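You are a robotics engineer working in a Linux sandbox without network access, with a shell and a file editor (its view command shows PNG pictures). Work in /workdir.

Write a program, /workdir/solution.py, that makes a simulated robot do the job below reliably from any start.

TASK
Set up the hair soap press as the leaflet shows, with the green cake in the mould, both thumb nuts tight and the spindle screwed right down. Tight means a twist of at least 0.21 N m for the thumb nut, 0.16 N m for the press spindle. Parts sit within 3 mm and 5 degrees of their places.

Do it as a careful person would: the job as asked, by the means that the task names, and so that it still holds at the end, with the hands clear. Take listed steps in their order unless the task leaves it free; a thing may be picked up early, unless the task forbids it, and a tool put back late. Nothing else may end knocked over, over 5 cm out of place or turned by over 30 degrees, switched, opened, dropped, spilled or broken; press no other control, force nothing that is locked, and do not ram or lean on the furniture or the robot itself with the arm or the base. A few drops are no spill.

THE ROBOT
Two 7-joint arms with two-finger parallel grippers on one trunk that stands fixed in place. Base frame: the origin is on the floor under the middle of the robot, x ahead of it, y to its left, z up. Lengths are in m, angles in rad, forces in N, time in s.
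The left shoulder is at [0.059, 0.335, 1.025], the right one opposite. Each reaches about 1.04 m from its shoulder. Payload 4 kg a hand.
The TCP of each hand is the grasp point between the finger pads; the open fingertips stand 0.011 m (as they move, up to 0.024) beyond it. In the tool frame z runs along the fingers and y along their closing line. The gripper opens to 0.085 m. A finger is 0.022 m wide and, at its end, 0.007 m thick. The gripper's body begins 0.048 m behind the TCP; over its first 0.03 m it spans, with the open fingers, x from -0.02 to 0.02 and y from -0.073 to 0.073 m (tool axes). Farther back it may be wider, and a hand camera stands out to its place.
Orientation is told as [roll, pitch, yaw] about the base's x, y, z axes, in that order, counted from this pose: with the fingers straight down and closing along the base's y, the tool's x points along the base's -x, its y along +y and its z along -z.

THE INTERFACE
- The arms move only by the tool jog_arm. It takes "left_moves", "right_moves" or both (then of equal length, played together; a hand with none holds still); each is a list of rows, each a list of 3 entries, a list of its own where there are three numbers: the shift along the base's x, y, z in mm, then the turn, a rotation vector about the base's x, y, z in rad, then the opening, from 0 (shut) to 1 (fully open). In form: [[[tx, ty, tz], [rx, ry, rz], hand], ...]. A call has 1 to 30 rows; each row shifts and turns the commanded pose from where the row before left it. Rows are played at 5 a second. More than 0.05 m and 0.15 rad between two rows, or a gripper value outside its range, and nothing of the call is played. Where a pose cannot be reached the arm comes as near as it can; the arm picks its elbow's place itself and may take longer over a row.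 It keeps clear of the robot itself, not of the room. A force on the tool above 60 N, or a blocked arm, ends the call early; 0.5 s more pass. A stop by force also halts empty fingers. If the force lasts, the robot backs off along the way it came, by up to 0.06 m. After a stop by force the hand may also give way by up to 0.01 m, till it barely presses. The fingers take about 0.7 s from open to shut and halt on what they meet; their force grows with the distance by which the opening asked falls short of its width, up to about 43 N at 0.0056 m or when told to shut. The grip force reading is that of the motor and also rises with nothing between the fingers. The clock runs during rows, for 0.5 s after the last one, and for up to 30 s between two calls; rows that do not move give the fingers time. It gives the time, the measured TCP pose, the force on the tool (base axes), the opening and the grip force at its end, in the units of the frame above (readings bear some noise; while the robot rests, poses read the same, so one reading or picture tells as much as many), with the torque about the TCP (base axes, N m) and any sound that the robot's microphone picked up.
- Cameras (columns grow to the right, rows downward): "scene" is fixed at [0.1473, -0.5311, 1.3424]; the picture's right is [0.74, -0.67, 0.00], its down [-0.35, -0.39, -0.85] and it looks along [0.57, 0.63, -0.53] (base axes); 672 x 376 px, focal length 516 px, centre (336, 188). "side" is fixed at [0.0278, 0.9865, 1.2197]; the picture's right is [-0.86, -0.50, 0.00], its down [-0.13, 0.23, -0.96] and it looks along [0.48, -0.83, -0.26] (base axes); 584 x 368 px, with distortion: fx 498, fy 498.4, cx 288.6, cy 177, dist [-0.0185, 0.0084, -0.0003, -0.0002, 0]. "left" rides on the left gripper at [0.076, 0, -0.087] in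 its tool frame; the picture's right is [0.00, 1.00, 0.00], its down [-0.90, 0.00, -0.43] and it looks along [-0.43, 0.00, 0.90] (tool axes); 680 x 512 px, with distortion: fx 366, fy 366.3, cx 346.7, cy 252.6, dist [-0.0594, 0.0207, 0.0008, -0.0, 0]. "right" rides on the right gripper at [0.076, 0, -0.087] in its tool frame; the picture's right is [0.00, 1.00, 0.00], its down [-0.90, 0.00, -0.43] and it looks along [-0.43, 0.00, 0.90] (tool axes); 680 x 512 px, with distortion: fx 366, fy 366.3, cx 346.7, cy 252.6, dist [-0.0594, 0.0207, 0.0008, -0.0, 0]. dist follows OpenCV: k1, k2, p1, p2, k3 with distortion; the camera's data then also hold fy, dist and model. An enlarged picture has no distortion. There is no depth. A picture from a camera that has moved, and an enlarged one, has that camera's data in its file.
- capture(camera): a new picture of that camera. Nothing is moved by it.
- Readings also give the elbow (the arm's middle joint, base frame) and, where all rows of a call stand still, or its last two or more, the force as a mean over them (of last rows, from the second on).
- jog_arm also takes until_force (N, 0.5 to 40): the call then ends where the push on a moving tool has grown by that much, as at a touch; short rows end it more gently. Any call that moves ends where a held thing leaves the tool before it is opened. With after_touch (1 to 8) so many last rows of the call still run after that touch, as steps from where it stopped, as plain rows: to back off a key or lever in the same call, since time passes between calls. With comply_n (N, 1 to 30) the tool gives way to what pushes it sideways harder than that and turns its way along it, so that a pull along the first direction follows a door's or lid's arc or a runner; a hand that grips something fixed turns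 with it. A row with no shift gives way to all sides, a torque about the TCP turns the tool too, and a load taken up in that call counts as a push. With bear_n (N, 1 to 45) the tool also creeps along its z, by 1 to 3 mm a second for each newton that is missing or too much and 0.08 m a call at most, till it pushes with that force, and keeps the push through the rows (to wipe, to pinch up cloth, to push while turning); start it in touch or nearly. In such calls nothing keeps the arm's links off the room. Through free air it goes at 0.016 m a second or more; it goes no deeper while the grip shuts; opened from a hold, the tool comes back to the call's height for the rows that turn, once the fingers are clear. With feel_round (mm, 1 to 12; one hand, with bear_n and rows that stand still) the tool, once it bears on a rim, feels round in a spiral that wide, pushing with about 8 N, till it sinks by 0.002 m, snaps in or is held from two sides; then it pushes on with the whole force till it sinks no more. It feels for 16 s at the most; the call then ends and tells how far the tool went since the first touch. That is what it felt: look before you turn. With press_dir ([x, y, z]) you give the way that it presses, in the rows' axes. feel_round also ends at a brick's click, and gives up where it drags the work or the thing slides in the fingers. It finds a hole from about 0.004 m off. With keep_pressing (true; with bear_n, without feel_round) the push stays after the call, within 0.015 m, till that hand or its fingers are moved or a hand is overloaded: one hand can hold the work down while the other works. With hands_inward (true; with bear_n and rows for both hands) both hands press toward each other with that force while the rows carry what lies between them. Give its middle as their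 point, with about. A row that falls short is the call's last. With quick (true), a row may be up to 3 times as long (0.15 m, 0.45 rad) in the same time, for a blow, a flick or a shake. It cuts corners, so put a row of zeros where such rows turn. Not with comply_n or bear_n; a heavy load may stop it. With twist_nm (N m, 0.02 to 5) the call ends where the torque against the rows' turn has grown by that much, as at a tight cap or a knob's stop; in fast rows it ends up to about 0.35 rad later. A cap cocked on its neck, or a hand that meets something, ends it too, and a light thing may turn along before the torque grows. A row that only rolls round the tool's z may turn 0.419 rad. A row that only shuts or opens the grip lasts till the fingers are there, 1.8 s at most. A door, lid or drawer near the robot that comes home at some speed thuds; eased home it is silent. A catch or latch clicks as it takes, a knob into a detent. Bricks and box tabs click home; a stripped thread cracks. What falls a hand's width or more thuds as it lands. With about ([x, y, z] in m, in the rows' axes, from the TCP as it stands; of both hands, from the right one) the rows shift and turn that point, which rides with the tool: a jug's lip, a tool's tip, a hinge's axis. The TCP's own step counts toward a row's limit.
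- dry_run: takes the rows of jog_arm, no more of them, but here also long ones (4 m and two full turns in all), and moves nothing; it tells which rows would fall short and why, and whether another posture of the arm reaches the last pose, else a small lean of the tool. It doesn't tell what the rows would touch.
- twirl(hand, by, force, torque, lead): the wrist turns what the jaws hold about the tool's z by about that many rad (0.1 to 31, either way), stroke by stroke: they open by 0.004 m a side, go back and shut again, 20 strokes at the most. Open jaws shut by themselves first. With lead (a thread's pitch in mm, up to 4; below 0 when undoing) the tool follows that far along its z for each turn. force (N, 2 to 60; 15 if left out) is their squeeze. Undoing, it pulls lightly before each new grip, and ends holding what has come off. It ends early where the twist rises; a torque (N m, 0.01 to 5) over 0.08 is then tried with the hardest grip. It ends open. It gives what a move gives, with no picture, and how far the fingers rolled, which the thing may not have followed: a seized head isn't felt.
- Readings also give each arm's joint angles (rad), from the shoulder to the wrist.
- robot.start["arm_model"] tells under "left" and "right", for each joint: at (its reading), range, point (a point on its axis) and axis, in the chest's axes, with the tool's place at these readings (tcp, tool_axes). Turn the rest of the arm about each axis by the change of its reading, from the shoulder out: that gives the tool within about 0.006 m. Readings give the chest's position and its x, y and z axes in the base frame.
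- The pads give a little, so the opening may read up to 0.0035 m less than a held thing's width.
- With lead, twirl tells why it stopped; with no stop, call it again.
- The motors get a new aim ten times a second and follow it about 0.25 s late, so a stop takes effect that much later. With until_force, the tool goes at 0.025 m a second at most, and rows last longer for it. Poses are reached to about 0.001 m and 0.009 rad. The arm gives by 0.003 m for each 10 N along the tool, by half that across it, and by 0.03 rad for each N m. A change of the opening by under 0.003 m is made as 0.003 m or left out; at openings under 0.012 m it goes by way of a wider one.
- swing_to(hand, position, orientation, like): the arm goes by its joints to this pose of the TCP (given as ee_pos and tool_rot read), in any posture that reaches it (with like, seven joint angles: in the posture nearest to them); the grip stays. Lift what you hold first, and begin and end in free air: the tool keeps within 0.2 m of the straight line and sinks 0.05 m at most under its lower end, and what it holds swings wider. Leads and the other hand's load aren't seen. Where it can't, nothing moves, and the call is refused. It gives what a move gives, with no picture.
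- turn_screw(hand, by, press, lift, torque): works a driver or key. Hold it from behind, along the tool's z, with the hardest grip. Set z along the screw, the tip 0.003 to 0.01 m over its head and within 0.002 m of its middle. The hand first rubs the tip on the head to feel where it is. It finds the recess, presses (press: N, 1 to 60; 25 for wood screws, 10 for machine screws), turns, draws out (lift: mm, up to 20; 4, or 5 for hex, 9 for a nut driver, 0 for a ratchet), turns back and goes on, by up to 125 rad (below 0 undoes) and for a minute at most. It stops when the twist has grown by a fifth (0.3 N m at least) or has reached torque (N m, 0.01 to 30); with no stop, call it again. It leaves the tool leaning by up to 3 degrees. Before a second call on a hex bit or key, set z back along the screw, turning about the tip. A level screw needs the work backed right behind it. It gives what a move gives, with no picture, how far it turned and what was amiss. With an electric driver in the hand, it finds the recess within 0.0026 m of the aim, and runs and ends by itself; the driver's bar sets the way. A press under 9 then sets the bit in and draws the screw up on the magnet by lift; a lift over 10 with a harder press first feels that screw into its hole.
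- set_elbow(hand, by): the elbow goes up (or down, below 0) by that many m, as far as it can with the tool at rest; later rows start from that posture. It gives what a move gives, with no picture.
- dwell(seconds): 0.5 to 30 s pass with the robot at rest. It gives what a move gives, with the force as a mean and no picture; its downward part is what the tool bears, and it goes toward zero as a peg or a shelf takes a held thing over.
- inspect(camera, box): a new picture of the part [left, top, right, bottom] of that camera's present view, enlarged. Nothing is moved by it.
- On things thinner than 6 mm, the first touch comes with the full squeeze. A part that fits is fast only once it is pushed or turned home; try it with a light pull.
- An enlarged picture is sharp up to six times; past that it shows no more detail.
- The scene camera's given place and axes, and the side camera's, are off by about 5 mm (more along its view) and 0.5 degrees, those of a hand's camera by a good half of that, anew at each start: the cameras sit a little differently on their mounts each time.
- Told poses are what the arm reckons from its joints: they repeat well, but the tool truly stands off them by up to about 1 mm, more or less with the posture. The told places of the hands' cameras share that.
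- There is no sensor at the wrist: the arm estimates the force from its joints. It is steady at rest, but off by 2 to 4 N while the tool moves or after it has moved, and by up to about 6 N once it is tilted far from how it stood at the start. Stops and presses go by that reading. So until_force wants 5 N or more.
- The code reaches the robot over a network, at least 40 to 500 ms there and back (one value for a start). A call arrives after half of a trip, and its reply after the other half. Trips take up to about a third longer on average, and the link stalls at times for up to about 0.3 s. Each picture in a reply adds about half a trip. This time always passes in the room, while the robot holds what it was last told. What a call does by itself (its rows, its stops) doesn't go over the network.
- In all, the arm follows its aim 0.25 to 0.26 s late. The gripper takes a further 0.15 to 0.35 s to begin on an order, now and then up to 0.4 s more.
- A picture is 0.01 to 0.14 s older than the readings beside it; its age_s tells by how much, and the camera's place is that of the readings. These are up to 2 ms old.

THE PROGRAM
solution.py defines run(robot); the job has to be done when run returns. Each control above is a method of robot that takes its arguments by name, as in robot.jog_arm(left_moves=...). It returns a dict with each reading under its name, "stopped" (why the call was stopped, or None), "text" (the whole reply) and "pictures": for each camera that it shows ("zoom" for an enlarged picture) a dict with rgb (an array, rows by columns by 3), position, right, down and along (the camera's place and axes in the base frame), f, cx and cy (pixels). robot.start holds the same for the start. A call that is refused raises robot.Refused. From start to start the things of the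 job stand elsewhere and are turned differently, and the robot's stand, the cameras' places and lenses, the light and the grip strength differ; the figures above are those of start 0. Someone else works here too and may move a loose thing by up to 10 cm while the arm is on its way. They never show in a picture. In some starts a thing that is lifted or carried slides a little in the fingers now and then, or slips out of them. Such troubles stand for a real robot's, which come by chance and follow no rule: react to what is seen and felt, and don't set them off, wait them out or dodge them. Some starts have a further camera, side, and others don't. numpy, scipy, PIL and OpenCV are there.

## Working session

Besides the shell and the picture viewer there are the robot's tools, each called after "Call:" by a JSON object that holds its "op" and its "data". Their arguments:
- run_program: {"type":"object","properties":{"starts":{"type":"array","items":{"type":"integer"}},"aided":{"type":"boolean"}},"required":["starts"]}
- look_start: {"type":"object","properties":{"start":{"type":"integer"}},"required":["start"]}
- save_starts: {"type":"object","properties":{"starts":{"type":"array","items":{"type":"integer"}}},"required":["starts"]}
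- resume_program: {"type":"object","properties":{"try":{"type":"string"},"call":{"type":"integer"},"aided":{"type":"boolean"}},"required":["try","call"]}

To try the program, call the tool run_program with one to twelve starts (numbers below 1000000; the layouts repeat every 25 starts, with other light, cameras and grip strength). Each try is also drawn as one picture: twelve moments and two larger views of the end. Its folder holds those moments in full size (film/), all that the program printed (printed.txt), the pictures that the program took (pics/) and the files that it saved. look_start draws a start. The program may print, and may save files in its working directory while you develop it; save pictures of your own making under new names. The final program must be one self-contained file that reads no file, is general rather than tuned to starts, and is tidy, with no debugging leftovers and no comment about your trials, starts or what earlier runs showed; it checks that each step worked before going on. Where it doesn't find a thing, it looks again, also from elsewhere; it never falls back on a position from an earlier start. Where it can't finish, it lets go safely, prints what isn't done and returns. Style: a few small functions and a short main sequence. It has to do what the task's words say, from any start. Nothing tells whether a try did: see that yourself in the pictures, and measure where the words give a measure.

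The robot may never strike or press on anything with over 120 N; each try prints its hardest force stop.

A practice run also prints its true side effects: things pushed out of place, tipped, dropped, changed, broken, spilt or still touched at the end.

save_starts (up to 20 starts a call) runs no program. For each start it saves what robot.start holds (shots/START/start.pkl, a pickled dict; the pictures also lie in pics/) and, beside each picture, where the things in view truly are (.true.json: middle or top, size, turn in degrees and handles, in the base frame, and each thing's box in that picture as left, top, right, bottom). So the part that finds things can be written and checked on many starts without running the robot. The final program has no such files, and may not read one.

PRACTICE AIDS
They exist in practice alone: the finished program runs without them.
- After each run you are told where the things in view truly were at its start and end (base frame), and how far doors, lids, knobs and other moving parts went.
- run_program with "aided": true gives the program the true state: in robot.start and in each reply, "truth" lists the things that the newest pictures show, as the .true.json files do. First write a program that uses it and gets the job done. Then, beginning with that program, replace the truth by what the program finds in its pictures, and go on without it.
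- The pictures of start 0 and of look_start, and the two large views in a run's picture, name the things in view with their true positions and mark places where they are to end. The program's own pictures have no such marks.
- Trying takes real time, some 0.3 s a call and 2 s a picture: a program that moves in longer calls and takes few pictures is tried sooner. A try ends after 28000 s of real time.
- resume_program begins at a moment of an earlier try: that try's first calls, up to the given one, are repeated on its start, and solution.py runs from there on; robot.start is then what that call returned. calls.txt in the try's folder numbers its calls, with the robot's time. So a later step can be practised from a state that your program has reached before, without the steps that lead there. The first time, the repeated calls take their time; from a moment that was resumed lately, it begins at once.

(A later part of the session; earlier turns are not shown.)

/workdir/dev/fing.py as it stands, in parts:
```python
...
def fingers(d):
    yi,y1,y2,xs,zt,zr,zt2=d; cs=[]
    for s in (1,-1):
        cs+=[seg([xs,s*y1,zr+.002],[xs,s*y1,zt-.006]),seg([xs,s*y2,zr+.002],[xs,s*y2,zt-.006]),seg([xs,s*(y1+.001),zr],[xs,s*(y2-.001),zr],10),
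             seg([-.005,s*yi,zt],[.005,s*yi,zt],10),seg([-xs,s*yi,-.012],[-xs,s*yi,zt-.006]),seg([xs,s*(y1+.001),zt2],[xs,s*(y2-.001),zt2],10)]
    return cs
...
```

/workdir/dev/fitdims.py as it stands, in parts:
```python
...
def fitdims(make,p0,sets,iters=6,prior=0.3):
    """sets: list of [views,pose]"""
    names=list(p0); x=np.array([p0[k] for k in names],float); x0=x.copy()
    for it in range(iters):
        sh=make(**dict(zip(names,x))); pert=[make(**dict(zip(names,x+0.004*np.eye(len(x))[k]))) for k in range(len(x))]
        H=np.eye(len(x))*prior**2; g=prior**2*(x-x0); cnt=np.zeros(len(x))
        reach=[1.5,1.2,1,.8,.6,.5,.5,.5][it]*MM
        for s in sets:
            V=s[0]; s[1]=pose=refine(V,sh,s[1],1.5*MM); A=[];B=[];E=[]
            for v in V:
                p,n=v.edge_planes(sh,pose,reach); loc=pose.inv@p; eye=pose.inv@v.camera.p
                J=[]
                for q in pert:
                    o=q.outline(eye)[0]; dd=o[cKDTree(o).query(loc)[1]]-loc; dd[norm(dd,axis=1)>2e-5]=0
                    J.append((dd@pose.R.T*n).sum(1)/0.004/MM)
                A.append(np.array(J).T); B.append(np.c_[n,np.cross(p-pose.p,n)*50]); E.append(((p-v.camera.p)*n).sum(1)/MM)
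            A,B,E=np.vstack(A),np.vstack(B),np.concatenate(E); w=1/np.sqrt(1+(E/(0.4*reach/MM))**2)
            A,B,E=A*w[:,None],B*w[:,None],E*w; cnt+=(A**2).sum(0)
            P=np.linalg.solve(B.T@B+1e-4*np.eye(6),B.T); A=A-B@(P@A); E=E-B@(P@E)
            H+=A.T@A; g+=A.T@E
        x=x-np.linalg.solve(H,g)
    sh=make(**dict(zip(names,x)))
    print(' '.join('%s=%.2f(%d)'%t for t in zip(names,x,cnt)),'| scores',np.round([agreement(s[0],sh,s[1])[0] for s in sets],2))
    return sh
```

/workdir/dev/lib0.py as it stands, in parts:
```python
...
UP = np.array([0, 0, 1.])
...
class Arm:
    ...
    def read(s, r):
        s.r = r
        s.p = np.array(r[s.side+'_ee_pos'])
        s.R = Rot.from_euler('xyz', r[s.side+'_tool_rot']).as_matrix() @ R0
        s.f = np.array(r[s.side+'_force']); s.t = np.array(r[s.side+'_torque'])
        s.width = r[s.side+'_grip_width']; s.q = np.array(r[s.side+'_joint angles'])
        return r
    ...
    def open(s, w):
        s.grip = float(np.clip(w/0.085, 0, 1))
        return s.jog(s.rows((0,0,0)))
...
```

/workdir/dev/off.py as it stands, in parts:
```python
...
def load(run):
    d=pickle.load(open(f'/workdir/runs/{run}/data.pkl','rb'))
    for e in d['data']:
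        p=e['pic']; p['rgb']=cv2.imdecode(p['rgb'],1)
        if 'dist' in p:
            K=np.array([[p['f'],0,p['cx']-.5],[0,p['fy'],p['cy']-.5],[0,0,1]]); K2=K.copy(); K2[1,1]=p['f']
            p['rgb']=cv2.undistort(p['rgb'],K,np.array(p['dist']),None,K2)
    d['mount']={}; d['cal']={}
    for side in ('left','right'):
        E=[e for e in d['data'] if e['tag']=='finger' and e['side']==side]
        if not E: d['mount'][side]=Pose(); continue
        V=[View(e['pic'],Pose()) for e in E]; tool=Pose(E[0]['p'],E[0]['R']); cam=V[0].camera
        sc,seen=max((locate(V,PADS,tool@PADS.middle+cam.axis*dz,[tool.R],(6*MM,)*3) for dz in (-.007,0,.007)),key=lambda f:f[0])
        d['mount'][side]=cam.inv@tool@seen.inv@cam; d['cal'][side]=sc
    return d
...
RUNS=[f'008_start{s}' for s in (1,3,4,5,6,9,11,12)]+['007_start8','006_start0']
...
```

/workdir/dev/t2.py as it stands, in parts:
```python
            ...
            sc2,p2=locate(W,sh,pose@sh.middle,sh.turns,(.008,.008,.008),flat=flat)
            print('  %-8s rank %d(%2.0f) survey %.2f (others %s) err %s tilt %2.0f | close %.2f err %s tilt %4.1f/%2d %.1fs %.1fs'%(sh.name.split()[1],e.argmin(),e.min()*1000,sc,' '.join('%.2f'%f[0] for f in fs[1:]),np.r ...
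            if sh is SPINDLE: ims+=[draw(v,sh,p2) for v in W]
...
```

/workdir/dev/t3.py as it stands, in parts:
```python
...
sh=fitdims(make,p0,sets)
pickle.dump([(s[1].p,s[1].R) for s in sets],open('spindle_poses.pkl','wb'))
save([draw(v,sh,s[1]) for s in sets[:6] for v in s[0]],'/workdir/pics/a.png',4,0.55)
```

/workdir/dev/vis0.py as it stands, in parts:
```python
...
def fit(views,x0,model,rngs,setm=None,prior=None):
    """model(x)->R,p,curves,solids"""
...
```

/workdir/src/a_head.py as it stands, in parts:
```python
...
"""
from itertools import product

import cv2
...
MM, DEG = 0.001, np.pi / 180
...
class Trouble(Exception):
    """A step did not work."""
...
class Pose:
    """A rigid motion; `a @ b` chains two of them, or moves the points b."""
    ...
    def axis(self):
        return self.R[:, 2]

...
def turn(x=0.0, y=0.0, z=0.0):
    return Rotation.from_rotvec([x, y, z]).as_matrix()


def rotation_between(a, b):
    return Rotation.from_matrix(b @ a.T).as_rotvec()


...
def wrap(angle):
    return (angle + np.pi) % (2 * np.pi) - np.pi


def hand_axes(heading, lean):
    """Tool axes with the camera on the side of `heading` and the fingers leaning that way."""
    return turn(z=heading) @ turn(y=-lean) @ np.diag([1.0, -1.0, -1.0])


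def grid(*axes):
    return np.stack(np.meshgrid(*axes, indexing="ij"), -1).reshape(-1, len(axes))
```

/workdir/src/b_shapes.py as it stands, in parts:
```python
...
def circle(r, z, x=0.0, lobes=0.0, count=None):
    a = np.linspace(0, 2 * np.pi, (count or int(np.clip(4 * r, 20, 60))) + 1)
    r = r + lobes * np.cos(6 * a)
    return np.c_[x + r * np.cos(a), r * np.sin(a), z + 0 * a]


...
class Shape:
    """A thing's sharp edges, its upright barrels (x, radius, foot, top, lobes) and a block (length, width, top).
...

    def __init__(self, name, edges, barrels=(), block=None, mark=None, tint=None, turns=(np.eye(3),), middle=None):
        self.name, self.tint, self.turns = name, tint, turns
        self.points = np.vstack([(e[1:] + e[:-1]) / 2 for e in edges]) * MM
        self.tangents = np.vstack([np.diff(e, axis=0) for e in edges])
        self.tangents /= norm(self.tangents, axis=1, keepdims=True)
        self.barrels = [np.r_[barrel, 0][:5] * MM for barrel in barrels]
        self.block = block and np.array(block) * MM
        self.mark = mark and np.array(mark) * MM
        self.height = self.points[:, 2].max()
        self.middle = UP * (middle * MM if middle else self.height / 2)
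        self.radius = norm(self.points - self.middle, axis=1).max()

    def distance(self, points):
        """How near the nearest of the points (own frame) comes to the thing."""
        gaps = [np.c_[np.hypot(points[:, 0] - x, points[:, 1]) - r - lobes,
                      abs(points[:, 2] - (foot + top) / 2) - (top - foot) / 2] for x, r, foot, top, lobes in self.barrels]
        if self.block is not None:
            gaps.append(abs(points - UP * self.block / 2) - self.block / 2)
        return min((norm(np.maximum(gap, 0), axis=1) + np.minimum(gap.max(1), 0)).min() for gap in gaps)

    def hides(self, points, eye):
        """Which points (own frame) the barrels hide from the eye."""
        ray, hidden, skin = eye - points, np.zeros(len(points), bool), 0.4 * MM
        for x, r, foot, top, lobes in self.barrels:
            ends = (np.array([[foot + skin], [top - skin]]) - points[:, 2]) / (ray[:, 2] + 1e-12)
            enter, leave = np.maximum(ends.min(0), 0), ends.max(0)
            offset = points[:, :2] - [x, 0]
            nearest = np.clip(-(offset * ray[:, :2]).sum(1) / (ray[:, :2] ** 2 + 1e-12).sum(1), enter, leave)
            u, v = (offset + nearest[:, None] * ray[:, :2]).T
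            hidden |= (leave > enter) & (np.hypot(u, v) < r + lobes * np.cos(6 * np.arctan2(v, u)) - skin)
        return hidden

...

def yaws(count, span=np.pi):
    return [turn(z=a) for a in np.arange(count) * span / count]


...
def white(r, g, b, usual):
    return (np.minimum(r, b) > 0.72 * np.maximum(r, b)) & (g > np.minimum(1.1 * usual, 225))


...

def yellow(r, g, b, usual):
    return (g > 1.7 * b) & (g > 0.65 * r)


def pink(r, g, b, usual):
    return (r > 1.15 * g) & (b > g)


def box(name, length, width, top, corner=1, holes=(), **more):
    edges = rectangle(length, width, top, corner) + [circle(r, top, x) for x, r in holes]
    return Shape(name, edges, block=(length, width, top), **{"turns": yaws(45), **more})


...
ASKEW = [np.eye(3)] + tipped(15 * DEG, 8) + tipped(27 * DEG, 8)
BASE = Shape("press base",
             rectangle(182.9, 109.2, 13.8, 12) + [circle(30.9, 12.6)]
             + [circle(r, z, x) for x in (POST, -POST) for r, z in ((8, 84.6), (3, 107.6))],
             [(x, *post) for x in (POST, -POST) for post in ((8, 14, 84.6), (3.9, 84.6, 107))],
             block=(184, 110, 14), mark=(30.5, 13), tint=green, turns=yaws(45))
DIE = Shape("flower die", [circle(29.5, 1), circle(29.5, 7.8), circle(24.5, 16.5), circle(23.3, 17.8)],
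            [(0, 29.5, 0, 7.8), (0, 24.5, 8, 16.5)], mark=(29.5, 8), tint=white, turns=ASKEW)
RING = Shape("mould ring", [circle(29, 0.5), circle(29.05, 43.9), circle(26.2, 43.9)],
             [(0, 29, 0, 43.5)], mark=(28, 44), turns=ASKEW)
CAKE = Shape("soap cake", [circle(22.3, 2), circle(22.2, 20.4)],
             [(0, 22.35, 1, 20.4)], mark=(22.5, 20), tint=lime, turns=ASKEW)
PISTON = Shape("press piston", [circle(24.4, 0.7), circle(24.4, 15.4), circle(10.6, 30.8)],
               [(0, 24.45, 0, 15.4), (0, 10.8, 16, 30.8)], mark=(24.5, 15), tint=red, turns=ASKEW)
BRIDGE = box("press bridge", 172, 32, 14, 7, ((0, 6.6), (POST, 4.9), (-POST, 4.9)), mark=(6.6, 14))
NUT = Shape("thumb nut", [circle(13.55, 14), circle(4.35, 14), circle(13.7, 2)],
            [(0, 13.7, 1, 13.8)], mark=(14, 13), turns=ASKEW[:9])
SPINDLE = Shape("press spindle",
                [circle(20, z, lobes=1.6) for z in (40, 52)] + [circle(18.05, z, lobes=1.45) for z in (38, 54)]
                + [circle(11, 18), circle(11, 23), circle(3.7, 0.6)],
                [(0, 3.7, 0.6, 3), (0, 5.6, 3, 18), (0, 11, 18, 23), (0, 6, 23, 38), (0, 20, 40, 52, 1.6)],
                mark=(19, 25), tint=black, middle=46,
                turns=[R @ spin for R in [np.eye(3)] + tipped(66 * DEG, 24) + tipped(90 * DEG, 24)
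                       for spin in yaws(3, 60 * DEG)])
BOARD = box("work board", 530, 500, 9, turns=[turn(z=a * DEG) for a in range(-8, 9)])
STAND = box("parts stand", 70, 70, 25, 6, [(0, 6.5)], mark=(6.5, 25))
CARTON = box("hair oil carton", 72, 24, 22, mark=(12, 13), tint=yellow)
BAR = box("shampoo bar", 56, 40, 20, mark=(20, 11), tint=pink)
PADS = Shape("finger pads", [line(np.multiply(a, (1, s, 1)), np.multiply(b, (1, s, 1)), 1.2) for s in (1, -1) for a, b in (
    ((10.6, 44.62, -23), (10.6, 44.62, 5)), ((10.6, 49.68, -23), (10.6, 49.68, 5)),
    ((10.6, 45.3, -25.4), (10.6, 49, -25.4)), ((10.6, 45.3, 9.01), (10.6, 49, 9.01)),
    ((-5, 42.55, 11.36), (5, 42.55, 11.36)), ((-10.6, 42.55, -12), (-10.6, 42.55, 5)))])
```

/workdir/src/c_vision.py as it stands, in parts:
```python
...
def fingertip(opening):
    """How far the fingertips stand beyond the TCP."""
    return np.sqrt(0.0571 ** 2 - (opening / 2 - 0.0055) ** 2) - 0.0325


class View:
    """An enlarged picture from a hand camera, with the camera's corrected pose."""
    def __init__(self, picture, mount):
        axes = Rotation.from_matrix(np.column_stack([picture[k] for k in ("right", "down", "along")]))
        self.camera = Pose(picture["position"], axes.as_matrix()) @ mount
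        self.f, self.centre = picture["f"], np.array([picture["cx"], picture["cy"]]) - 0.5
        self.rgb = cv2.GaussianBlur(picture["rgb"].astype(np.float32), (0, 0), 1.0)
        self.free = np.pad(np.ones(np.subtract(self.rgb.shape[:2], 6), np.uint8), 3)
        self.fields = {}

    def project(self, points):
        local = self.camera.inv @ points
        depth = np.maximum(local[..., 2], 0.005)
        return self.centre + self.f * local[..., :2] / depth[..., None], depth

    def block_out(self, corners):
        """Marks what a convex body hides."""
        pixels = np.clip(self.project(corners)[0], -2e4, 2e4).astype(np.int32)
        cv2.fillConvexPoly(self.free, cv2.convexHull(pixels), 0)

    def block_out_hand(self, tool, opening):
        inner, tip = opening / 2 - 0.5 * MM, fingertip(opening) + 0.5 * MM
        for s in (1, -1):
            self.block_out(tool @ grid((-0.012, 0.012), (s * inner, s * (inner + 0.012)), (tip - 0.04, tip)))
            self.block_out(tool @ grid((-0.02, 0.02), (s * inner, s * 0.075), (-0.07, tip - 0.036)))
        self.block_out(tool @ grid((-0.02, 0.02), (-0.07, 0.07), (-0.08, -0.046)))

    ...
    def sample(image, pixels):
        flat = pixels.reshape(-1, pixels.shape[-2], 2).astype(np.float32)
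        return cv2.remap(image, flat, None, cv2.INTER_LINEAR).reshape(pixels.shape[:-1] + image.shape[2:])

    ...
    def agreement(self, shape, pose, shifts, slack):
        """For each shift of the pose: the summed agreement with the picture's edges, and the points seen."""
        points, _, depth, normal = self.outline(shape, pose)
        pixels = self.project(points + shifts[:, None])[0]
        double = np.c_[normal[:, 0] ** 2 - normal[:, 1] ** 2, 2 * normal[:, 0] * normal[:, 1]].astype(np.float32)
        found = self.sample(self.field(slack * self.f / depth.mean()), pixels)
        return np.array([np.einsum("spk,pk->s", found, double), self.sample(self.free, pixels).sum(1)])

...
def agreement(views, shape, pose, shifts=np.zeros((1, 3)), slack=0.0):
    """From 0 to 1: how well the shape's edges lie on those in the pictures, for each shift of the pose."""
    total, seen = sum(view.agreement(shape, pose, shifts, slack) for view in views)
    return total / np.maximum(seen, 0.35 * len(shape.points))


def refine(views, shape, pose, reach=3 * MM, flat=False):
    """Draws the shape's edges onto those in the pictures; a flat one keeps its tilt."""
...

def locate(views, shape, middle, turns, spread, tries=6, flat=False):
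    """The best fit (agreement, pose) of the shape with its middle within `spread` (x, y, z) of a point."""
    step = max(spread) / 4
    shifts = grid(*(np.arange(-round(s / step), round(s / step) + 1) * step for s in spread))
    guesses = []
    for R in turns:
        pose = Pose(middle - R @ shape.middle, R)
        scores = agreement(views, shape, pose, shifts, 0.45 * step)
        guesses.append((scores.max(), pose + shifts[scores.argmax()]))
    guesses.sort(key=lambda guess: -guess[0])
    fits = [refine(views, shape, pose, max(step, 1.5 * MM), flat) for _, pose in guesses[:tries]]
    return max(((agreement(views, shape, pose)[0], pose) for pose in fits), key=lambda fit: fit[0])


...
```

```bash
cd /workdir && python3 - <<'E'
s=open('src/c_vision.py').read()
a=s.index('def locate')
new='''def settle(views, shape, pose, reach=3 * MM):
    """The refined pose and its agreement; what stands nearly upright is taken to stand upright."""
    pose = refine(views, shape, pose, reach, flat=shape.block is not None and pose.tilt < shape.steady)
    if 1e-4 < pose.tilt < shape.steady:
        upright = turn(*np.cross(pose.axis, UP)) @ pose.R
        pose = refine(views, shape, Pose(pose @ shape.middle - upright @ shape.middle, upright), MM, flat=True)
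    return agreement(views, shape, pose)[0], pose


def locate(views, shape, middle, turns, spread, step=2.5 * MM, tries=6):
    """The best fit (agreement, pose) of the shape with its middle within `spread` (x, y, z) of a point."""
    shifts = grid(*(np.arange(-round(s / step), round(s / step) + 1) * step for s in spread))
    guesses = []
    for R in turns:
        pose = Pose(middle - R @ shape.middle, R)
        scores = agreement(views, shape, pose, shifts, 0.45 * step)
        guesses.append((scores.max(), pose + shifts[scores.argmax()]))
    guesses.sort(key=lambda guess: -guess[0])
    return max((settle(views, shape, pose, step) for _, pose in guesses[:tries]), key=lambda fit: fit[0])


def tinted(views, shape, places):
    """The share of the views in which each place has the shape's colour."""
    hits = seen = 0
    for view in views:
        pixels = view.project(places)[0][:, None]
        r, g, b = view.sample(view.rgb, pixels)[:, 0].T
        free = view.sample(view.free, pixels)[:, 0]
        hits, seen = hits + free * shape.tint(r, g, b, view.usual), seen + free
    return hits / np.maximum(seen, 1)


def likely_places(views, shape, board, count):
    """Where on and beside the board the shape's colour and its round mark, or else its outline, show best."""
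    if shape.mark is None:
        step, marks, height = 5 * MM, [(shape, R) for R in shape.turns[::3]], 0.0
    else:
        step, marks, height = 2.5 * MM, [(Shape("mark", [circle(shape.mark[0] / MM, 0)]), np.eye(3))], shape.mark[1]
    xs, ys = np.arange(-0.28, 0.1, step), np.arange(-0.48, 0.48, step)
    places = board @ grid(xs, ys, [BOARD.height + height])
    chunks = np.array_split(places, len(places) // 4000 + 1)
    score = np.max([np.concatenate([agreement(views, mark, Pose(chunk[0], R), chunk - chunk[0], 0.6 * step)
                                    for chunk in chunks]) for mark, R in marks], axis=0)
    if shape.tint:
        colour = np.concatenate([tinted(views, shape, chunk) for chunk in chunks]).reshape(len(xs), -1)
        score = score + cv2.GaussianBlur(colour, (0, 0), 10 * MM / step).ravel()
    found = []
    for _ in range(count):
        found.append(places[score.argmax()] - UP * height)
        score[norm(places - places[score.argmax()], axis=1) < 0.022] = -1
    return found
'''
s=s[:a]+new
s=s.replace("        self.fields = {}\n","        self.usual, self.fields = np.median(self.rgb[..., 1]), {}\n")
open('src/c_vision.py','w').write(s)
s=open('src/b_shapes.py').read()
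s=s.replace("middle=None):\n        self.name, self.tint, self.turns = name, tint, turns","middle=None,\n                 steady=2.5 * DEG):\n        self.name, self.tint, self.turns, self.steady = name, tint, turns, steady")
s=s.replace("[(0, 6.5)], mark=(6.5, 25))","[(0, 6.5)], turns=yaws(24, 90 * DEG))").replace("mark=(12, 13), tint=yellow","tint=yellow").replace("mark=(20, 11), tint=pink","tint=pink").replace("turns=ASKEW[:9])","turns=ASKEW[:9], steady=7 * DEG)")
open('src/b_shapes.py','w').write(s)
s=open('dev/off.py').read()
s=s.replace("(6*MM,)*3)","(6*MM,)*3,1.5*MM)")
open('dev/off.py','w').write(s)
E
cd dev && cat > t5.py <<'E'
from off import *
import sys
for run in RUNS[:9]:
    d=load(run); V=[view(d,e) for e in d['data'] if e['tag'].startswith('survey')]; o=[]; t0=time.time()
    sc,board=locate(V,BOARD,np.array([0.78,0,0.75]),BOARD.turns,(0.06,0.25,0),8*MM)
    print(run,'board %.2f'%sc,board.p,'%.1f'%(board.yaw/DEG),[t['centre'] for t in d['truth'] if t['name']=='work board'],'%.1fs'%(time.time()-t0))
    for sh in (STAND,CARTON,BAR):
        T=[t for t in d['truth'] if t['name']==sh.name]
        P=np.array(likely_places(V,sh,board,3)); c=np.array(T[0]['centre']) if T else np.zeros(3)
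        F=[locate(V,sh,p+sh.middle,sh.turns,(.008,.008,.008),4*MM,tries=3) for p in P]
        o.append(sh.name[-5:]+' '+' '.join('%.2f(%d)'%(f[0],norm(f[1]@sh.middle-c)*1000) for f in F))
    print('   ',' | '.join(o),'%.1fs'%(time.time()-t0))
    p,R=pickle.load(open('spindle_poses.pkl','rb'))[RUNS.index(run)]; k=Pose(p,R)@SPINDLE.middle; sh=SPINDLE
    F=[locate(V,sh,p+UP*0.032,sh.turns,(.012,.012,.024),6*MM) for p in likely_places(V,sh,board,3)]
    W=[view(d,x) for x in d['data'] if x['tag']=='press spindle']; t1=time.time()
    f=min(F,key=lambda f:norm(f[1]@sh.middle-k)); g=locate(W,sh,f[1]@sh.middle,sh.turns,(.006,)*3,3*MM)
    show=lambda f:'%.2f c%.2f (%d, %d deg)'%(f[0],tinted(V,sh,(f[1]@sh.middle)[None])[0],norm(f[1]@sh.middle-k)*1000,np.arccos(min(1,f[1].axis@R[:,2]))/DEG)
    print('    spindle',' '.join(map(show,F)),'| close',show(g),'%.1fs %.1fs'%(t1-t0,time.time()-t1))
E
time python3 t5.py
```

```text
008_start1 board 0.54 [ 0.7803 -0.0223  0.7433] 3.8 [[0.779, -0.024, 0.749]] 2.0s
    stand 0.82(1) 0.47(672) 0.45(691) | arton 0.74(2) 0.29(45) 0.24(307) | o bar 0.77(3) 0.57(13) 0.58(785) 7.3s
    spindle 0.41 c1.00 (3, 65 deg) 0.50 c0.00 (320, 54 deg) 0.33 c0.25 (325, 21 deg) | close 0.53 c1.00 (0, 0 deg) 14.4s 0.9s
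008_start3 board 0.59 [0.7717 0.0194 0.7391] -0.9 [[0.771, 0.019, 0.749]] 1.6s
    stand 0.81(1) 0.18(348) 0.29(325) | arton 0.75(2) 0.35(59) 0.59(13) | o bar 0.78(2) 0.56(15) 0.43(263) 6.8s
    spindle 0.48 c0.50 (0, 0 deg) 0.51 c0.00 (483, 42 deg) 0.31 c0.00 (440, 12 deg) | close 0.51 c0.50 (0, 0 deg) 13.6s 0.9s
008_start4 board 0.54 [0.782  0.1371 0.7447] 1.6 [[0.783, 0.138, 0.749]] 1.7s
    stand 0.74(1) 0.29(387) 0.33(165) | arton 0.52(20) 0.31(48) 0.70(1) | o bar 0.52(12) 0.59(10) 0.44(349) 6.7s
    spindle 0.27 c1.00 (3, 34 deg) 0.43 c0.50 (390, 79 deg) 0.42 c0.00 (503, 58 deg) | close 0.40 c1.00 (0, 0 deg) 13.6s 0.9s
008_start5 board 0.58 [0.7733 0.0907 0.7441] 2.2 [[0.772, 0.09, 0.749]] 1.7s
    stand 0.85(1) 0.44(546) 0.33(165) | arton 0.65(14) 0.32(49) 0.28(139) | o bar 0.57(13) 0.79(3) 0.52(782) 6.7s
    spindle 0.36 c1.00 (1, 1 deg) 0.43 c0.50 (391, 87 deg) 0.37 c0.50 (388, 98 deg) | close 0.37 c1.00 (0, 0 deg) 13.8s 0.9s
008_start6 board 0.61 [ 0.7741 -0.0257  0.7433] 0.2 [[0.773, -0.027, 0.749]] 1.8s
    stand 0.84(1) 0.33(166) 0.34(72) | arton 0.74(2) 0.31(58) 0.74(2) | o bar 0.57(13) 0.77(2) 0.24(42) 6.7s
    spindle 0.52 c1.00 (6, 62 deg) 0.45 c0.00 (385, 56 deg) 0.35 c0.25 (335, 25 deg) | close 0.50 c1.00 (0, 0 deg) 13.7s 0.9s
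008_start9 board 0.58 [0.7829 0.0183 0.7428] -0.2 [[0.783, 0.02, 0.749]] 1.8s
    stand 0.82(1) 0.20(346) 0.41(17) | arton 0.65(14) 0.36(51) 0.76(1) | o bar 0.58(11) 0.57(13) 0.78(2) 6.9s
    spindle 0.27 c1.00 (26, 82 deg) 0.26 c0.00 (44, 143 deg) 0.50 c0.00 (494, 51 deg) | close 0.14 c1.00 (30, 85 deg) 14.1s 1.0s
008_start11 board 0.58 [0.7972 0.0418 0.7395] -2.2 [[0.797, 0.041, 0.749]] 1.8s
    stand 0.84(0) 0.50(104) 0.28(126) | arton 0.76(1) 0.38(57) 0.47(401) | o bar 0.78(2) 0.57(12) 0.49(126) 6.8s
    spindle 0.49 c1.00 (0, 0 deg) 0.31 c1.00 (459, 12 deg) 0.38 c0.50 (454, 8 deg) | close 0.53 c1.00 (0, 0 deg) 13.8s 0.9s
008_start12 board 0.54 [ 0.786  -0.0666  0.7431] 1.8 [[0.785, -0.068, 0.749]] 2.0s
    stand 0.46(1) 0.38(368) 0.25(324) | arton 0.74(2) 0.28(48) 0.74(2) | o bar 0.77(3) 0.58(4) 0.71(170) 7.4s
    spindle 0.64 c1.00 (0, 0 deg) 0.34 c0.33 (421, 58 deg) 0.46 c0.00 (336, 11 deg) | close 0.77 c1.00 (0, 0 deg) 14.4s 1.0s
007_start8 board 0.58 [ 0.7775 -0.0791  0.7431] -1.6 [[0.777, -0.078, 0.749]] 1.7s
    stand 0.46(1) 0.37(161) 0.32(177) | arton 0.72(2) 0.40(20) 0.39(37) | o bar 0.76(3) 0.76(3) 0.27(38) 6.7s
    spindle 0.67 c1.00 (1, 0 deg) 0.37 c0.50 (332, 52 deg) 0.37 c0.00 (465, 0 deg) | close 0.80 c1.00 (0, 0 deg) 13.3s 0.9s
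real	2m20.171s
user	2m28.399s
sys	0m3.535s
```

```bash
cd /workdir && python3 - <<'E'
s=open('src/c_vision.py').read()
a=s.index('def settle')
new='''def tinted(views, shape, places):
    """For each place: how much of what the views show round it has the shape's colour."""
    if not shape.tint:
        return np.ones(len(places))
    hits = seen = 0
    for view in views:
        pixels = view.project(places[:, None] + circle(0.55 * shape.breadth, 0, count=6)[1:])[0]
        free = view.sample(view.free, pixels)
        hits = hits + (free * shape.tint(*view.sample(view.rgb, pixels).transpose(2, 0, 1), view.usual)).sum(1)
        seen = seen + free.sum(1)
    return hits / np.maximum(seen, 1)


def settle(views, shape, pose, reach=3 * MM):
    """The refined pose with its score by edges and colour; what stands nearly upright is taken to be so."""
    pose = refine(views, shape, pose, reach)
    if pose.tilt < shape.steady:
        upright = turn(*np.cross(pose.axis, UP)) @ pose.R
        pose = refine(views, shape, Pose(pose @ shape.middle - upright @ shape.middle, upright), MM, flat=True)
    return (agreement(views, shape, pose) * (0.4 + 0.6 * tinted(views, shape, pose @ [shape.middle])))[0], pose


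def locate(views, shape, middle, turns, spread, step=2.5 * MM, tries=6):
    """The best fit (score, pose) of the shape with its middle within `spread` (x, y, z) of a point."""
    shifts = grid(*(np.arange(-round(s / step), round(s / step) + 1) * step for s in spread))
    colour, guesses = 0.4 + 0.6 * tinted(views, shape, middle + shifts), []
    for R in turns:
        pose = Pose(middle - R @ shape.middle, R)
        scores = agreement(views, shape, pose, shifts, 0.45 * step) * colour
        guesses.append((scores.max(), pose + shifts[scores.argmax()]))
    guesses.sort(key=lambda guess: -guess[0])
    return max((settle(views, shape, pose, step) for _, pose in guesses[:tries]), key=lambda fit: fit[0])


def likely_places(views, shape, board, others, count):
    """Where on and beside the board the shape's colour and its round mark, or else its outline, show best."""
    if shape.mark is None:
        step, marks, height = 5 * MM, [(shape, R) for R in shape.turns[::3]], 0.0
    else:
        step, marks, height = 3 * MM, [(Shape("mark", [circle(shape.mark[0] / MM, 0)]), np.eye(3))], shape.mark[1]
    places = board @ grid(np.arange(-0.28, 0.1, step), np.arange(-0.48, 0.48, step), [BOARD.height])
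    score = np.concatenate([
        np.max([agreement(views, mark, Pose(part[0] + UP * height, R), part - part[0], 0.6 * step)
                for mark, R in marks], axis=0) + tinted(views, shape, part + UP * max(height, shape.middle[2]))
        for part in np.array_split(places, len(places) // 4000 + 1)])
    for other in others:
        score[other.gaps(places + UP * 7 * MM) < 3 * MM] = -1
    found = []
    for _ in range(count):
        found.append(places[score.argmax()])
        score[norm(places - found[-1], axis=1) < 0.022] = -1
    return found
'''
s=s[:a]+new
open('src/c_vision.py','w').write(s)
s=open('src/b_shapes.py').read()
a=s.index('    def distance'); b=s.index('    def hides')
s=s[:a]+s[b:]
s=s.replace("        self.radius = norm(self.points - self.middle, axis=1).max()\n","        self.radius = norm(self.points - self.middle, axis=1).max()\n        self.breadth = self.points[:, 1].max()\n")
s=s.replace("block=(184, 110, 14), mark=(30.5, 13), tint=green, turns=yaws(45))","block=(184, 110, 14), mark=(30.5, 13), tint=green, turns=yaws(45), middle=13)")
s=s.replace("mark=(19, 25), tint=black, middle=46,","mark=(19, 25), tint=black, middle=46,")
s=s.replace('''def yaws(count''','''class Thing:
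    """A shape at a pose."""

    def __init__(self, shape, pose):
        self.shape, self.pose = shape, pose

    @property
    def middle(self):
        return self.pose @ self.shape.middle

    def gaps(self, points):
        """How far each point is outside the thing."""
        points, block = self.pose.inv @ points, self.shape.block
        gaps = [np.c_[np.hypot(points[:, 0] - x, points[:, 1]) - r - lobes, abs(points[:, 2] - (foot + top) / 2)
                      - (top - foot) / 2] for x, r, foot, top, lobes in self.shape.barrels]
        if block is not None:
            gaps.append(abs(points - UP * block / 2) - block / 2)
        return np.min([norm(np.maximum(gap, 0), axis=1) + np.minimum(gap.max(1), 0) for gap in gaps], axis=0)


def yaws(count''')
open('src/b_shapes.py','w').write(s)
E
cd dev && cat > t5.py <<'E'
from off import *
import sys
for run in RUNS[:9]:
    d=load(run); V=[view(d,e) for e in d['data'] if e['tag'].startswith('survey')]; o=[]; t0=time.time()
    sc,board=locate(V,BOARD,np.array([0.78,0,0.75]),BOARD.turns,(0.06,0.25,0),8*MM); board.p[2]=0.745
    things=[]
    for sh in (BASE,BRIDGE,DIE,PISTON,CAKE,RING,NUT,NUT,CARTON,BAR,SPINDLE,STAND):
        P=likely_places(V,sh,board,things if sh is not STAND else things[:-1],3)
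        F=[locate(V,sh,p+UP*0.032,sh.turns,(.012,.012,.024),6*MM) if sh is SPINDLE else locate(V,sh,p+sh.middle-UP*.004,sh.turns,(.012,.012,.004),4*MM,tries=3) for p in P]
        F.sort(key=lambda f:-f[0]); things.append(Thing(sh,F[0][1]))
        e=min([norm((F[0][1]@(UP*sh.height/2)-t['centre']))*1000 for t in d['truth'] if t['name']==sh.name] or [-1])
        o.append('%s %.2f/%.2f(%d)'%(sh.name.split()[-1][:4],F[0][0],F[1][0],e))
    print(run[4:],' '.join(o),'%.0fs'%(time.time()-t0))
E
time python3 t5.py
```

```text
start1 base 0.58/0.08(2) brid 0.87/0.52(0) die 0.78/0.36(2) pist 0.70/0.70(1) cake 0.77/0.69(0) ring 0.69/0.28(2) nut 0.84/0.80(0) nut 0.80/0.37(0) cart 0.53/0.51(17) bar 0.41/0.40(12) spin 0.40/0.39(21) stan 0.82/0.48(1) 21s
start3 base 0.57/0.07(1) brid 0.86/0.44(1) die 0.82/0.35(1) pist 0.62/0.55(2) cake 0.79/0.61(3) ring 0.66/0.36(1) nut 0.80/0.77(1) nut 0.77/0.32(1) cart 0.56/0.56(17) bar 0.42/0.40(10) spin 0.43/0.17(1) stan 0.81/0.40(1) 22s
start4 base 0.50/0.06(1) brid 0.86/0.53(0) die 0.79/0.28(1) pist 0.60/0.54(2) cake 0.53/0.53(3) ring 0.64/0.32(4) nut 0.71/0.71(2) nut 0.71/0.35(0) cart 0.52/0.33(20) bar 0.45/0.37(13) spin 0.25/0.20(4) stan 0.74/0.34(1) 23s
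start5 base 0.60/0.07(1) brid 0.88/0.47(1) die 0.78/0.34(1) pist 0.64/0.64(1) cake 0.76/0.66(4) ring 0.74/0.39(5) nut 0.78/0.76(1) nut 0.76/0.47(2) cart 0.58/0.30(16) bar 0.46/0.40(10) spin 0.32/0.20(2) stan 0.85/0.41(1) 24s
start6 base 0.58/0.07(0) brid 0.88/0.47(1) die 0.78/0.59(1) pist 0.68/0.45(1) cake 0.78/0.77(3) ring 0.69/0.33(2) nut 0.82/0.80(1) nut 0.80/0.39(1) cart 0.52/0.28(15) bar 0.40/0.39(11) spin 0.52/0.19(1) stan 0.84/0.33(1) 26s
start9 base 0.59/0.08(2) brid 0.87/0.47(0) die 0.67/0.39(1) pist 0.67/0.67(2) cake 0.62/0.62(2) ring 0.74/0.37(1) nut 0.78/0.76(1) nut 0.76/0.44(1) cart 0.58/0.58(16) bar 0.45/0.40(11) spin 0.22/0.17(27) stan 0.82/0.45(1) 23s
start11 base 0.59/0.07(1) brid 0.88/0.50(1) die 0.79/0.38(1) pist 0.69/0.50(1) cake 0.67/0.32(2) ring 0.68/0.39(5) nut 0.79/0.78(1) nut 0.78/0.41(1) cart 0.57/0.31(18) bar 0.42/0.37(13) spin 0.41/0.30(1) stan 0.84/0.50(0) 24s
start12 base 0.58/0.19(2) brid 0.86/0.49(1) die 0.75/0.28(0) pist 0.71/0.55(1) cake 0.65/0.44(0) ring 0.64/0.44(1) nut 0.85/0.83(1) nut 0.83/0.39(1) cart 0.55/0.38(19) bar 0.39/0.39(11) spin 0.64/0.25(1) stan 0.46/0.39(1) 25s
start8 base 0.57/0.12(1) brid 0.88/0.53(1) die 0.77/0.38(1) pist 0.69/0.49(2) cake 0.65/0.51(3) ring 0.65/0.47(2) nut 0.83/0.76(2) nut 0.76/0.37(1) cart 0.51/0.36(18) bar 0.40/0.38(13) spin 0.67/0.67(1) stan 0.46/0.38(1) 24s
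real	3m39.719s
user	3m49.870s
sys	0m4.217s
```

```bash
cd /workdir && python3 - <<'E'
s=open('src/b_shapes.py').read()
s=s.replace('''    return (g > 1.7 * b) & (g > 0.65 * r)
''','''    return (g > 1.7 * b) & (g > 0.65 * r) | white(r, g, b, usual)
''').replace('''    return (r > 1.15 * g) & (b > g)
''','''    return (r > 1.15 * g) & (b > g) | white(r, g, b, usual)
''').replace('def yellow(','def yellow_with_label(').replace('def pink(','def pink_with_label(').replace('tint=yellow','tint=yellow_with_label').replace('tint=pink','tint=pink_with_label')
s=s.replace('STAND = box','''TABLE = box("table", 900, 2000, 30)
LEAFLET = box("leaflet", 120, 420, 290)
STAND = box''')
open('src/b_shapes.py','w').write(s)
E
cat > src/d_arm.py <<'E'


# ---------------------------------------------------------------- the arms

WIDEST, HAND_LENGTH, WRIST_REACH = 0.085, 0.3095, 0.727
CAMERA = Pose((0.076, 0, -0.087), turn(y=-25.5 * DEG) @ turn(z=90 * DEG))


def skin(low, high, step):
    points = grid(*(np.linspace(a, b, int((b - a) / step) + 2) for a, b in zip(low, high)))
    return points[((points == low) | (points == high)).any(1)]


@lru_cache(None)
def hand_points(opening):
    """Points on the outside of the hand, in the tool frame."""
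    inner, tip = opening / 2 / MM, fingertip(opening) / MM
    half = np.vstack([skin((-11, inner, tip - 32), (11, inner + 7.5, tip), 4),
                      skin((-14, inner, -50), (14, inner + 22, tip - 32), 8),
                      skin((-20, 0, -90), (20, 73, -48), 8), skin((-55, 0, -125), (38, 38, -85), 10),
                      skin((38, 0, -125), (100, 17, -78), 10), skin((-45, 0, -175), (85, 45, -125), 20),
                      skin((-50, 0, -330), (50, 50, -175), 30)])
    return np.vstack([half, half * (1, -1, 1)]) * MM


class Arm:
    """One arm with its hand, its camera and the thing that it holds (at a pose in the tool frame)."""

    def __init__(self, robot, side):
        self.robot, self.side = robot, side
        self.sign = 1 if side == "left" else -1
        chest = Pose(robot.start["chest position"], np.transpose(robot.start["chest axes"]))
        self.shoulder = chest @ robot.start["arm_model"][side]["point"][1]
        self.mount, self.opening, self.held = Pose(), WIDEST, None
        self.read(robot.start)

    def read(self, reply):
        axes = Rotation.from_euler("xyz", reply[f"{self.side}_tool_rot"]).as_matrix() @ np.diag([-1.0, 1.0, -1.0])
        self.tool = Pose(reply[f"{self.side}_ee_pos"], axes)
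        self.width = reply[f"{self.side}_grip_width"]
        return reply

    def bearing(self, point):
        return np.arctan2(*(point - self.shoulder)[1::-1])

    def spare_reach(self, tool):
        return WRIST_REACH - norm(tool.p - HAND_LENGTH * tool.axis - self.shoulder)

    def unfold(self, tool):
        """Position, swing from straight down and twist from the outward bearing: in these terms paths are straight."""
        swing = np.cross(-UP, tool.axis) / np.sinc(np.arccos(np.clip(-tool.axis[2], -0.99, 1)) / np.pi)
        return np.r_[tool.p, swing[:2], wrap(Pose(R=turn(*-swing) @ tool.R).yaw - self.bearing(tool.p))]

    def between(self, start, end, step=0.035):
        a, b = self.unfold(start), self.unfold(end)
        count = int(max(norm((b - a)[:3]) / step, (norm((b - a)[3:5]) + abs(b - a)[5] + 2 * norm((b - a)[:2])) / 0.135))
        return [Pose(k[:3], turn(*k[3:5]) @ hand_axes(k[5] + self.bearing(k[:3]), 0))
                for k in np.linspace(a, b, count + 2)[1:]]

    def rows(self, poses, start=None):
        return [[((b.p - a.p) / MM).tolist(), rotation_between(a.R, b.R).tolist(), self.opening / WIDEST]
                for a, b in zip([start or self.tool] + poses, poses)]

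    def play(self, rows, **stops):
        """Plays the rows, and tells whether a touch or a twist stopped them."""
        for first in range(0, len(rows), 30):
            if self.read(self.robot.jog_arm(**{f"{self.side}_moves": rows[first:first + 30]}, **stops))["stopped"]:
                return True
        return False

    def move(self, *goals, step=0.035, **stops):
        poses = [pose for a, b in zip((self.tool,) + goals, goals) for pose in self.between(a, b, step)]
        return self.play(self.rows(poses + poses[-1:]), **stops)

    def grip(self, opening):
        self.opening = float(min(opening, WIDEST))
        self.play(self.rows([self.tool] * 2))

    def raised(self, tool, ceiling):
        """The pose lifted till the hand and its load are above the ceiling."""
        points = hand_points(0.04)
        if self.held:
            points = np.vstack([points, self.held.pose @ self.held.shape.points])
        return tool + UP * max(0.0, ceiling - (tool @ points)[:, 2].min())

    def travel(self, goal, ceiling):
        """Goes up above the ceiling, across, and down to the goal."""
        top, end = self.raised(self.tool, ceiling), self.raised(goal, ceiling)
        if self.move(top, *(self.raised(pose, ceiling) for pose in self.between(top, end, 0.03)), goal):
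            raise Trouble(f"the {self.side} arm was stopped on its way")

    def view(self, box):
        picture = self.robot.inspect(camera=self.side, box=[int(k) for k in box])["pictures"]["zoom"]
        return View(picture, self.mount)

    def look(self, point, radius, at_load=False):
        """An enlarged picture of what lies within the radius of the point."""
        x, y, z = (self.tool @ CAMERA @ self.mount).inv @ point
        centre = np.clip((345, 253) + 360 * np.array([x, y]) / z, (60, 45), (620, 467))
        half = max(45, 366 * radius / z) * np.array([4 / 3, 1])
        view = self.view([*np.maximum(centre - half, 0), *np.minimum(centre + half, (680, 512))])
        view.block_out_hand(self.tool, self.width)
        if self.held and not at_load:
            view.block_out(self.tool @ self.held.pose @ (1.05 * self.held.shape.points))
        return view

    def calibrate(self):
        """Finds how the camera sits on the hand, from how it shows the open fingers."""
        self.mount = Pose()
        views = [self.view(box) for box in ((110, 300, 290, 440), (410, 300, 590, 440))]
        camera = views[0].camera
        score, seen = max((locate(views, PADS, self.tool @ PADS.middle + camera.axis * depth, [self.tool.R],
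                                  (6 * MM,) * 3, 1.5 * MM) for depth in (-7 * MM, 0, 7 * MM)), key=lambda fit: fit[0])
        self.mount = camera.inv @ self.tool @ seen.inv @ camera
        return score > 0.7


def aimed(point, distance, heading, lean):
    """The tool pose whose camera looks at the point from that distance."""
    R = hand_axes(heading, lean)
    return Pose(point - R @ (CAMERA @ (UP * distance)), R)
E
cat > src/e_plan.py <<'E'


# ---------------------------------------------------------------- choosing a grip

class Grip:
    """A way to hold a part: the tool's pose in the part's frame, the width held and how little it is liked."""

    def __init__(self, width, lean, height, across, depth=0.0, dislike=0.0):
        R = hand_axes(0, lean * DEG)
        self.width, self.dislike = width * MM, dislike + abs(lean) / 50
        self.pose = Pose(UP * height * MM - R @ (across * MM, 0, fingertip(self.width) - depth * MM), R)


def flank_grips(width, lowest, leans=(0, 12, 24, 36, 48)):
    """Grips on an upright flank, with the fingers' lower corner at the height `lowest`."""
    corners = [(lean, 11 * (1 - abs(lean) / 45)) for lean in leans]
    return [Grip(width, lean, lowest + behind * np.sin(abs(lean) * DEG),
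                 (behind * np.cos(lean * DEG) - 11) * (1 if lean >= 0 else -1), -behind * np.sin(abs(lean) * DEG) * 0)
            for lean, behind in corners]


def way_out(tool):
    """The direction nearest to straight up that runs between the fingers."""
    way = UP - tool.R[2, 1] * tool.R[:, 1]
    return way / norm(way)


def awkwardness(arm, tool, grip, things, ceiling):
    """How hard it is to bring the hand to this pose and away again; infinite where it cannot be done."""
    spare = min(arm.spare_reach(tool), arm.spare_reach(arm.raised(tool, ceiling)))
    twist = abs(arm.unfold(tool)[5])
    if spare < 0 or twist > 170 * DEG:
        return np.inf
    open_hand, way = tool @ hand_points(grip.width + 12 * MM), way_out(tool)
    shut = tool @ hand_points(grip.width)
    if min(thing.gaps(shut).min() for thing in things) < 0.3 * MM:
        return np.inf
    swept = np.vstack([open_hand + way * lift for lift in (0.004, 0.03)])
    room = min(thing.gaps(swept).min() for thing in things)
    if room < 1 * MM:
        return np.inf
    return 3 * max(0, 1 - room / 0.006) + max(0, 1 - spare / 0.03) + (twist / 2.2) ** 2


def easiest(arm, pose, grip, spins, things, ceiling):
    """The (awkwardness, tool pose) of the best way round to use the grip on a part at this pose."""
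    tools = [pose @ Pose(R=spin) @ grip.pose for spin in spins]
    return min(((awkwardness(arm, tool, grip, things, ceiling), tool) for tool in tools), key=lambda way: way[0])
E
python3 - <<'E'
s=open('/workdir/src/a_head.py').read()
s=s.replace("from itertools import product\n","from functools import lru_cache\n")
open('/workdir/src/a_head.py','w').write(s)
E
python3 -c "
import pickle
d=pickle.load(open('/workdir/shots/0/start.pkl','rb')); print(list(d.keys()))"; cat runs/005_start3/printed.txt | head -30
```

```text
['stopped', 'text', 'time', 'left_ee_pos', 'left_tool_rot', 'left_force', 'left_torque', 'left_grip_width', 'left_grasp_force', 'left_joint angles', 'left_elbow', 'right_ee_pos', 'right_tool_rot', 'right_force', 'right_torque', 'right_grip_width', 'right_grasp_force', 'right_joint angles', 'right_elbow', 'chest position', 'chest axes', 'pictures', 'arm_model']
 right t 34.0 p [ 0.6257 -0.0463  0.8044] rpy [-0.005, 0.354, -2.969] f [ 4.8  2.6 -7.2] tq [ 0.16  0.12 -0.07] w 0.016 26.3 q [ 1.082  1.056  1.079  1.559 -1.182  0.836  0.496]
drag right t 39.4 p [0.6245 0.0317 0.8037] rpy [0.009, 0.344, -2.979] f [ -4.2 -13.    1.1] tq [ 0.21  0.09 -0.06] w 0.016 25.5 q [ 1.159  1.143  1.122  1.36  -1.098  0.929  0.208]
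[{'name': 'press base', 'centre': [0.669, 0.086, 0.808], 'size': [0.184, 0.11, 0.108], 'yaw': -129.0, 'tilt': 0, 'foot_top_z': [0.754, 0.862]}]
[{'name': 'press base', 'centre': [0.669, 0.086, 0.808], 'size': [0.184, 0.11, 0.108], 'yaw': -129.0, 'tilt': 0, 'foot_top_z': [0.754, 0.862]}]
```

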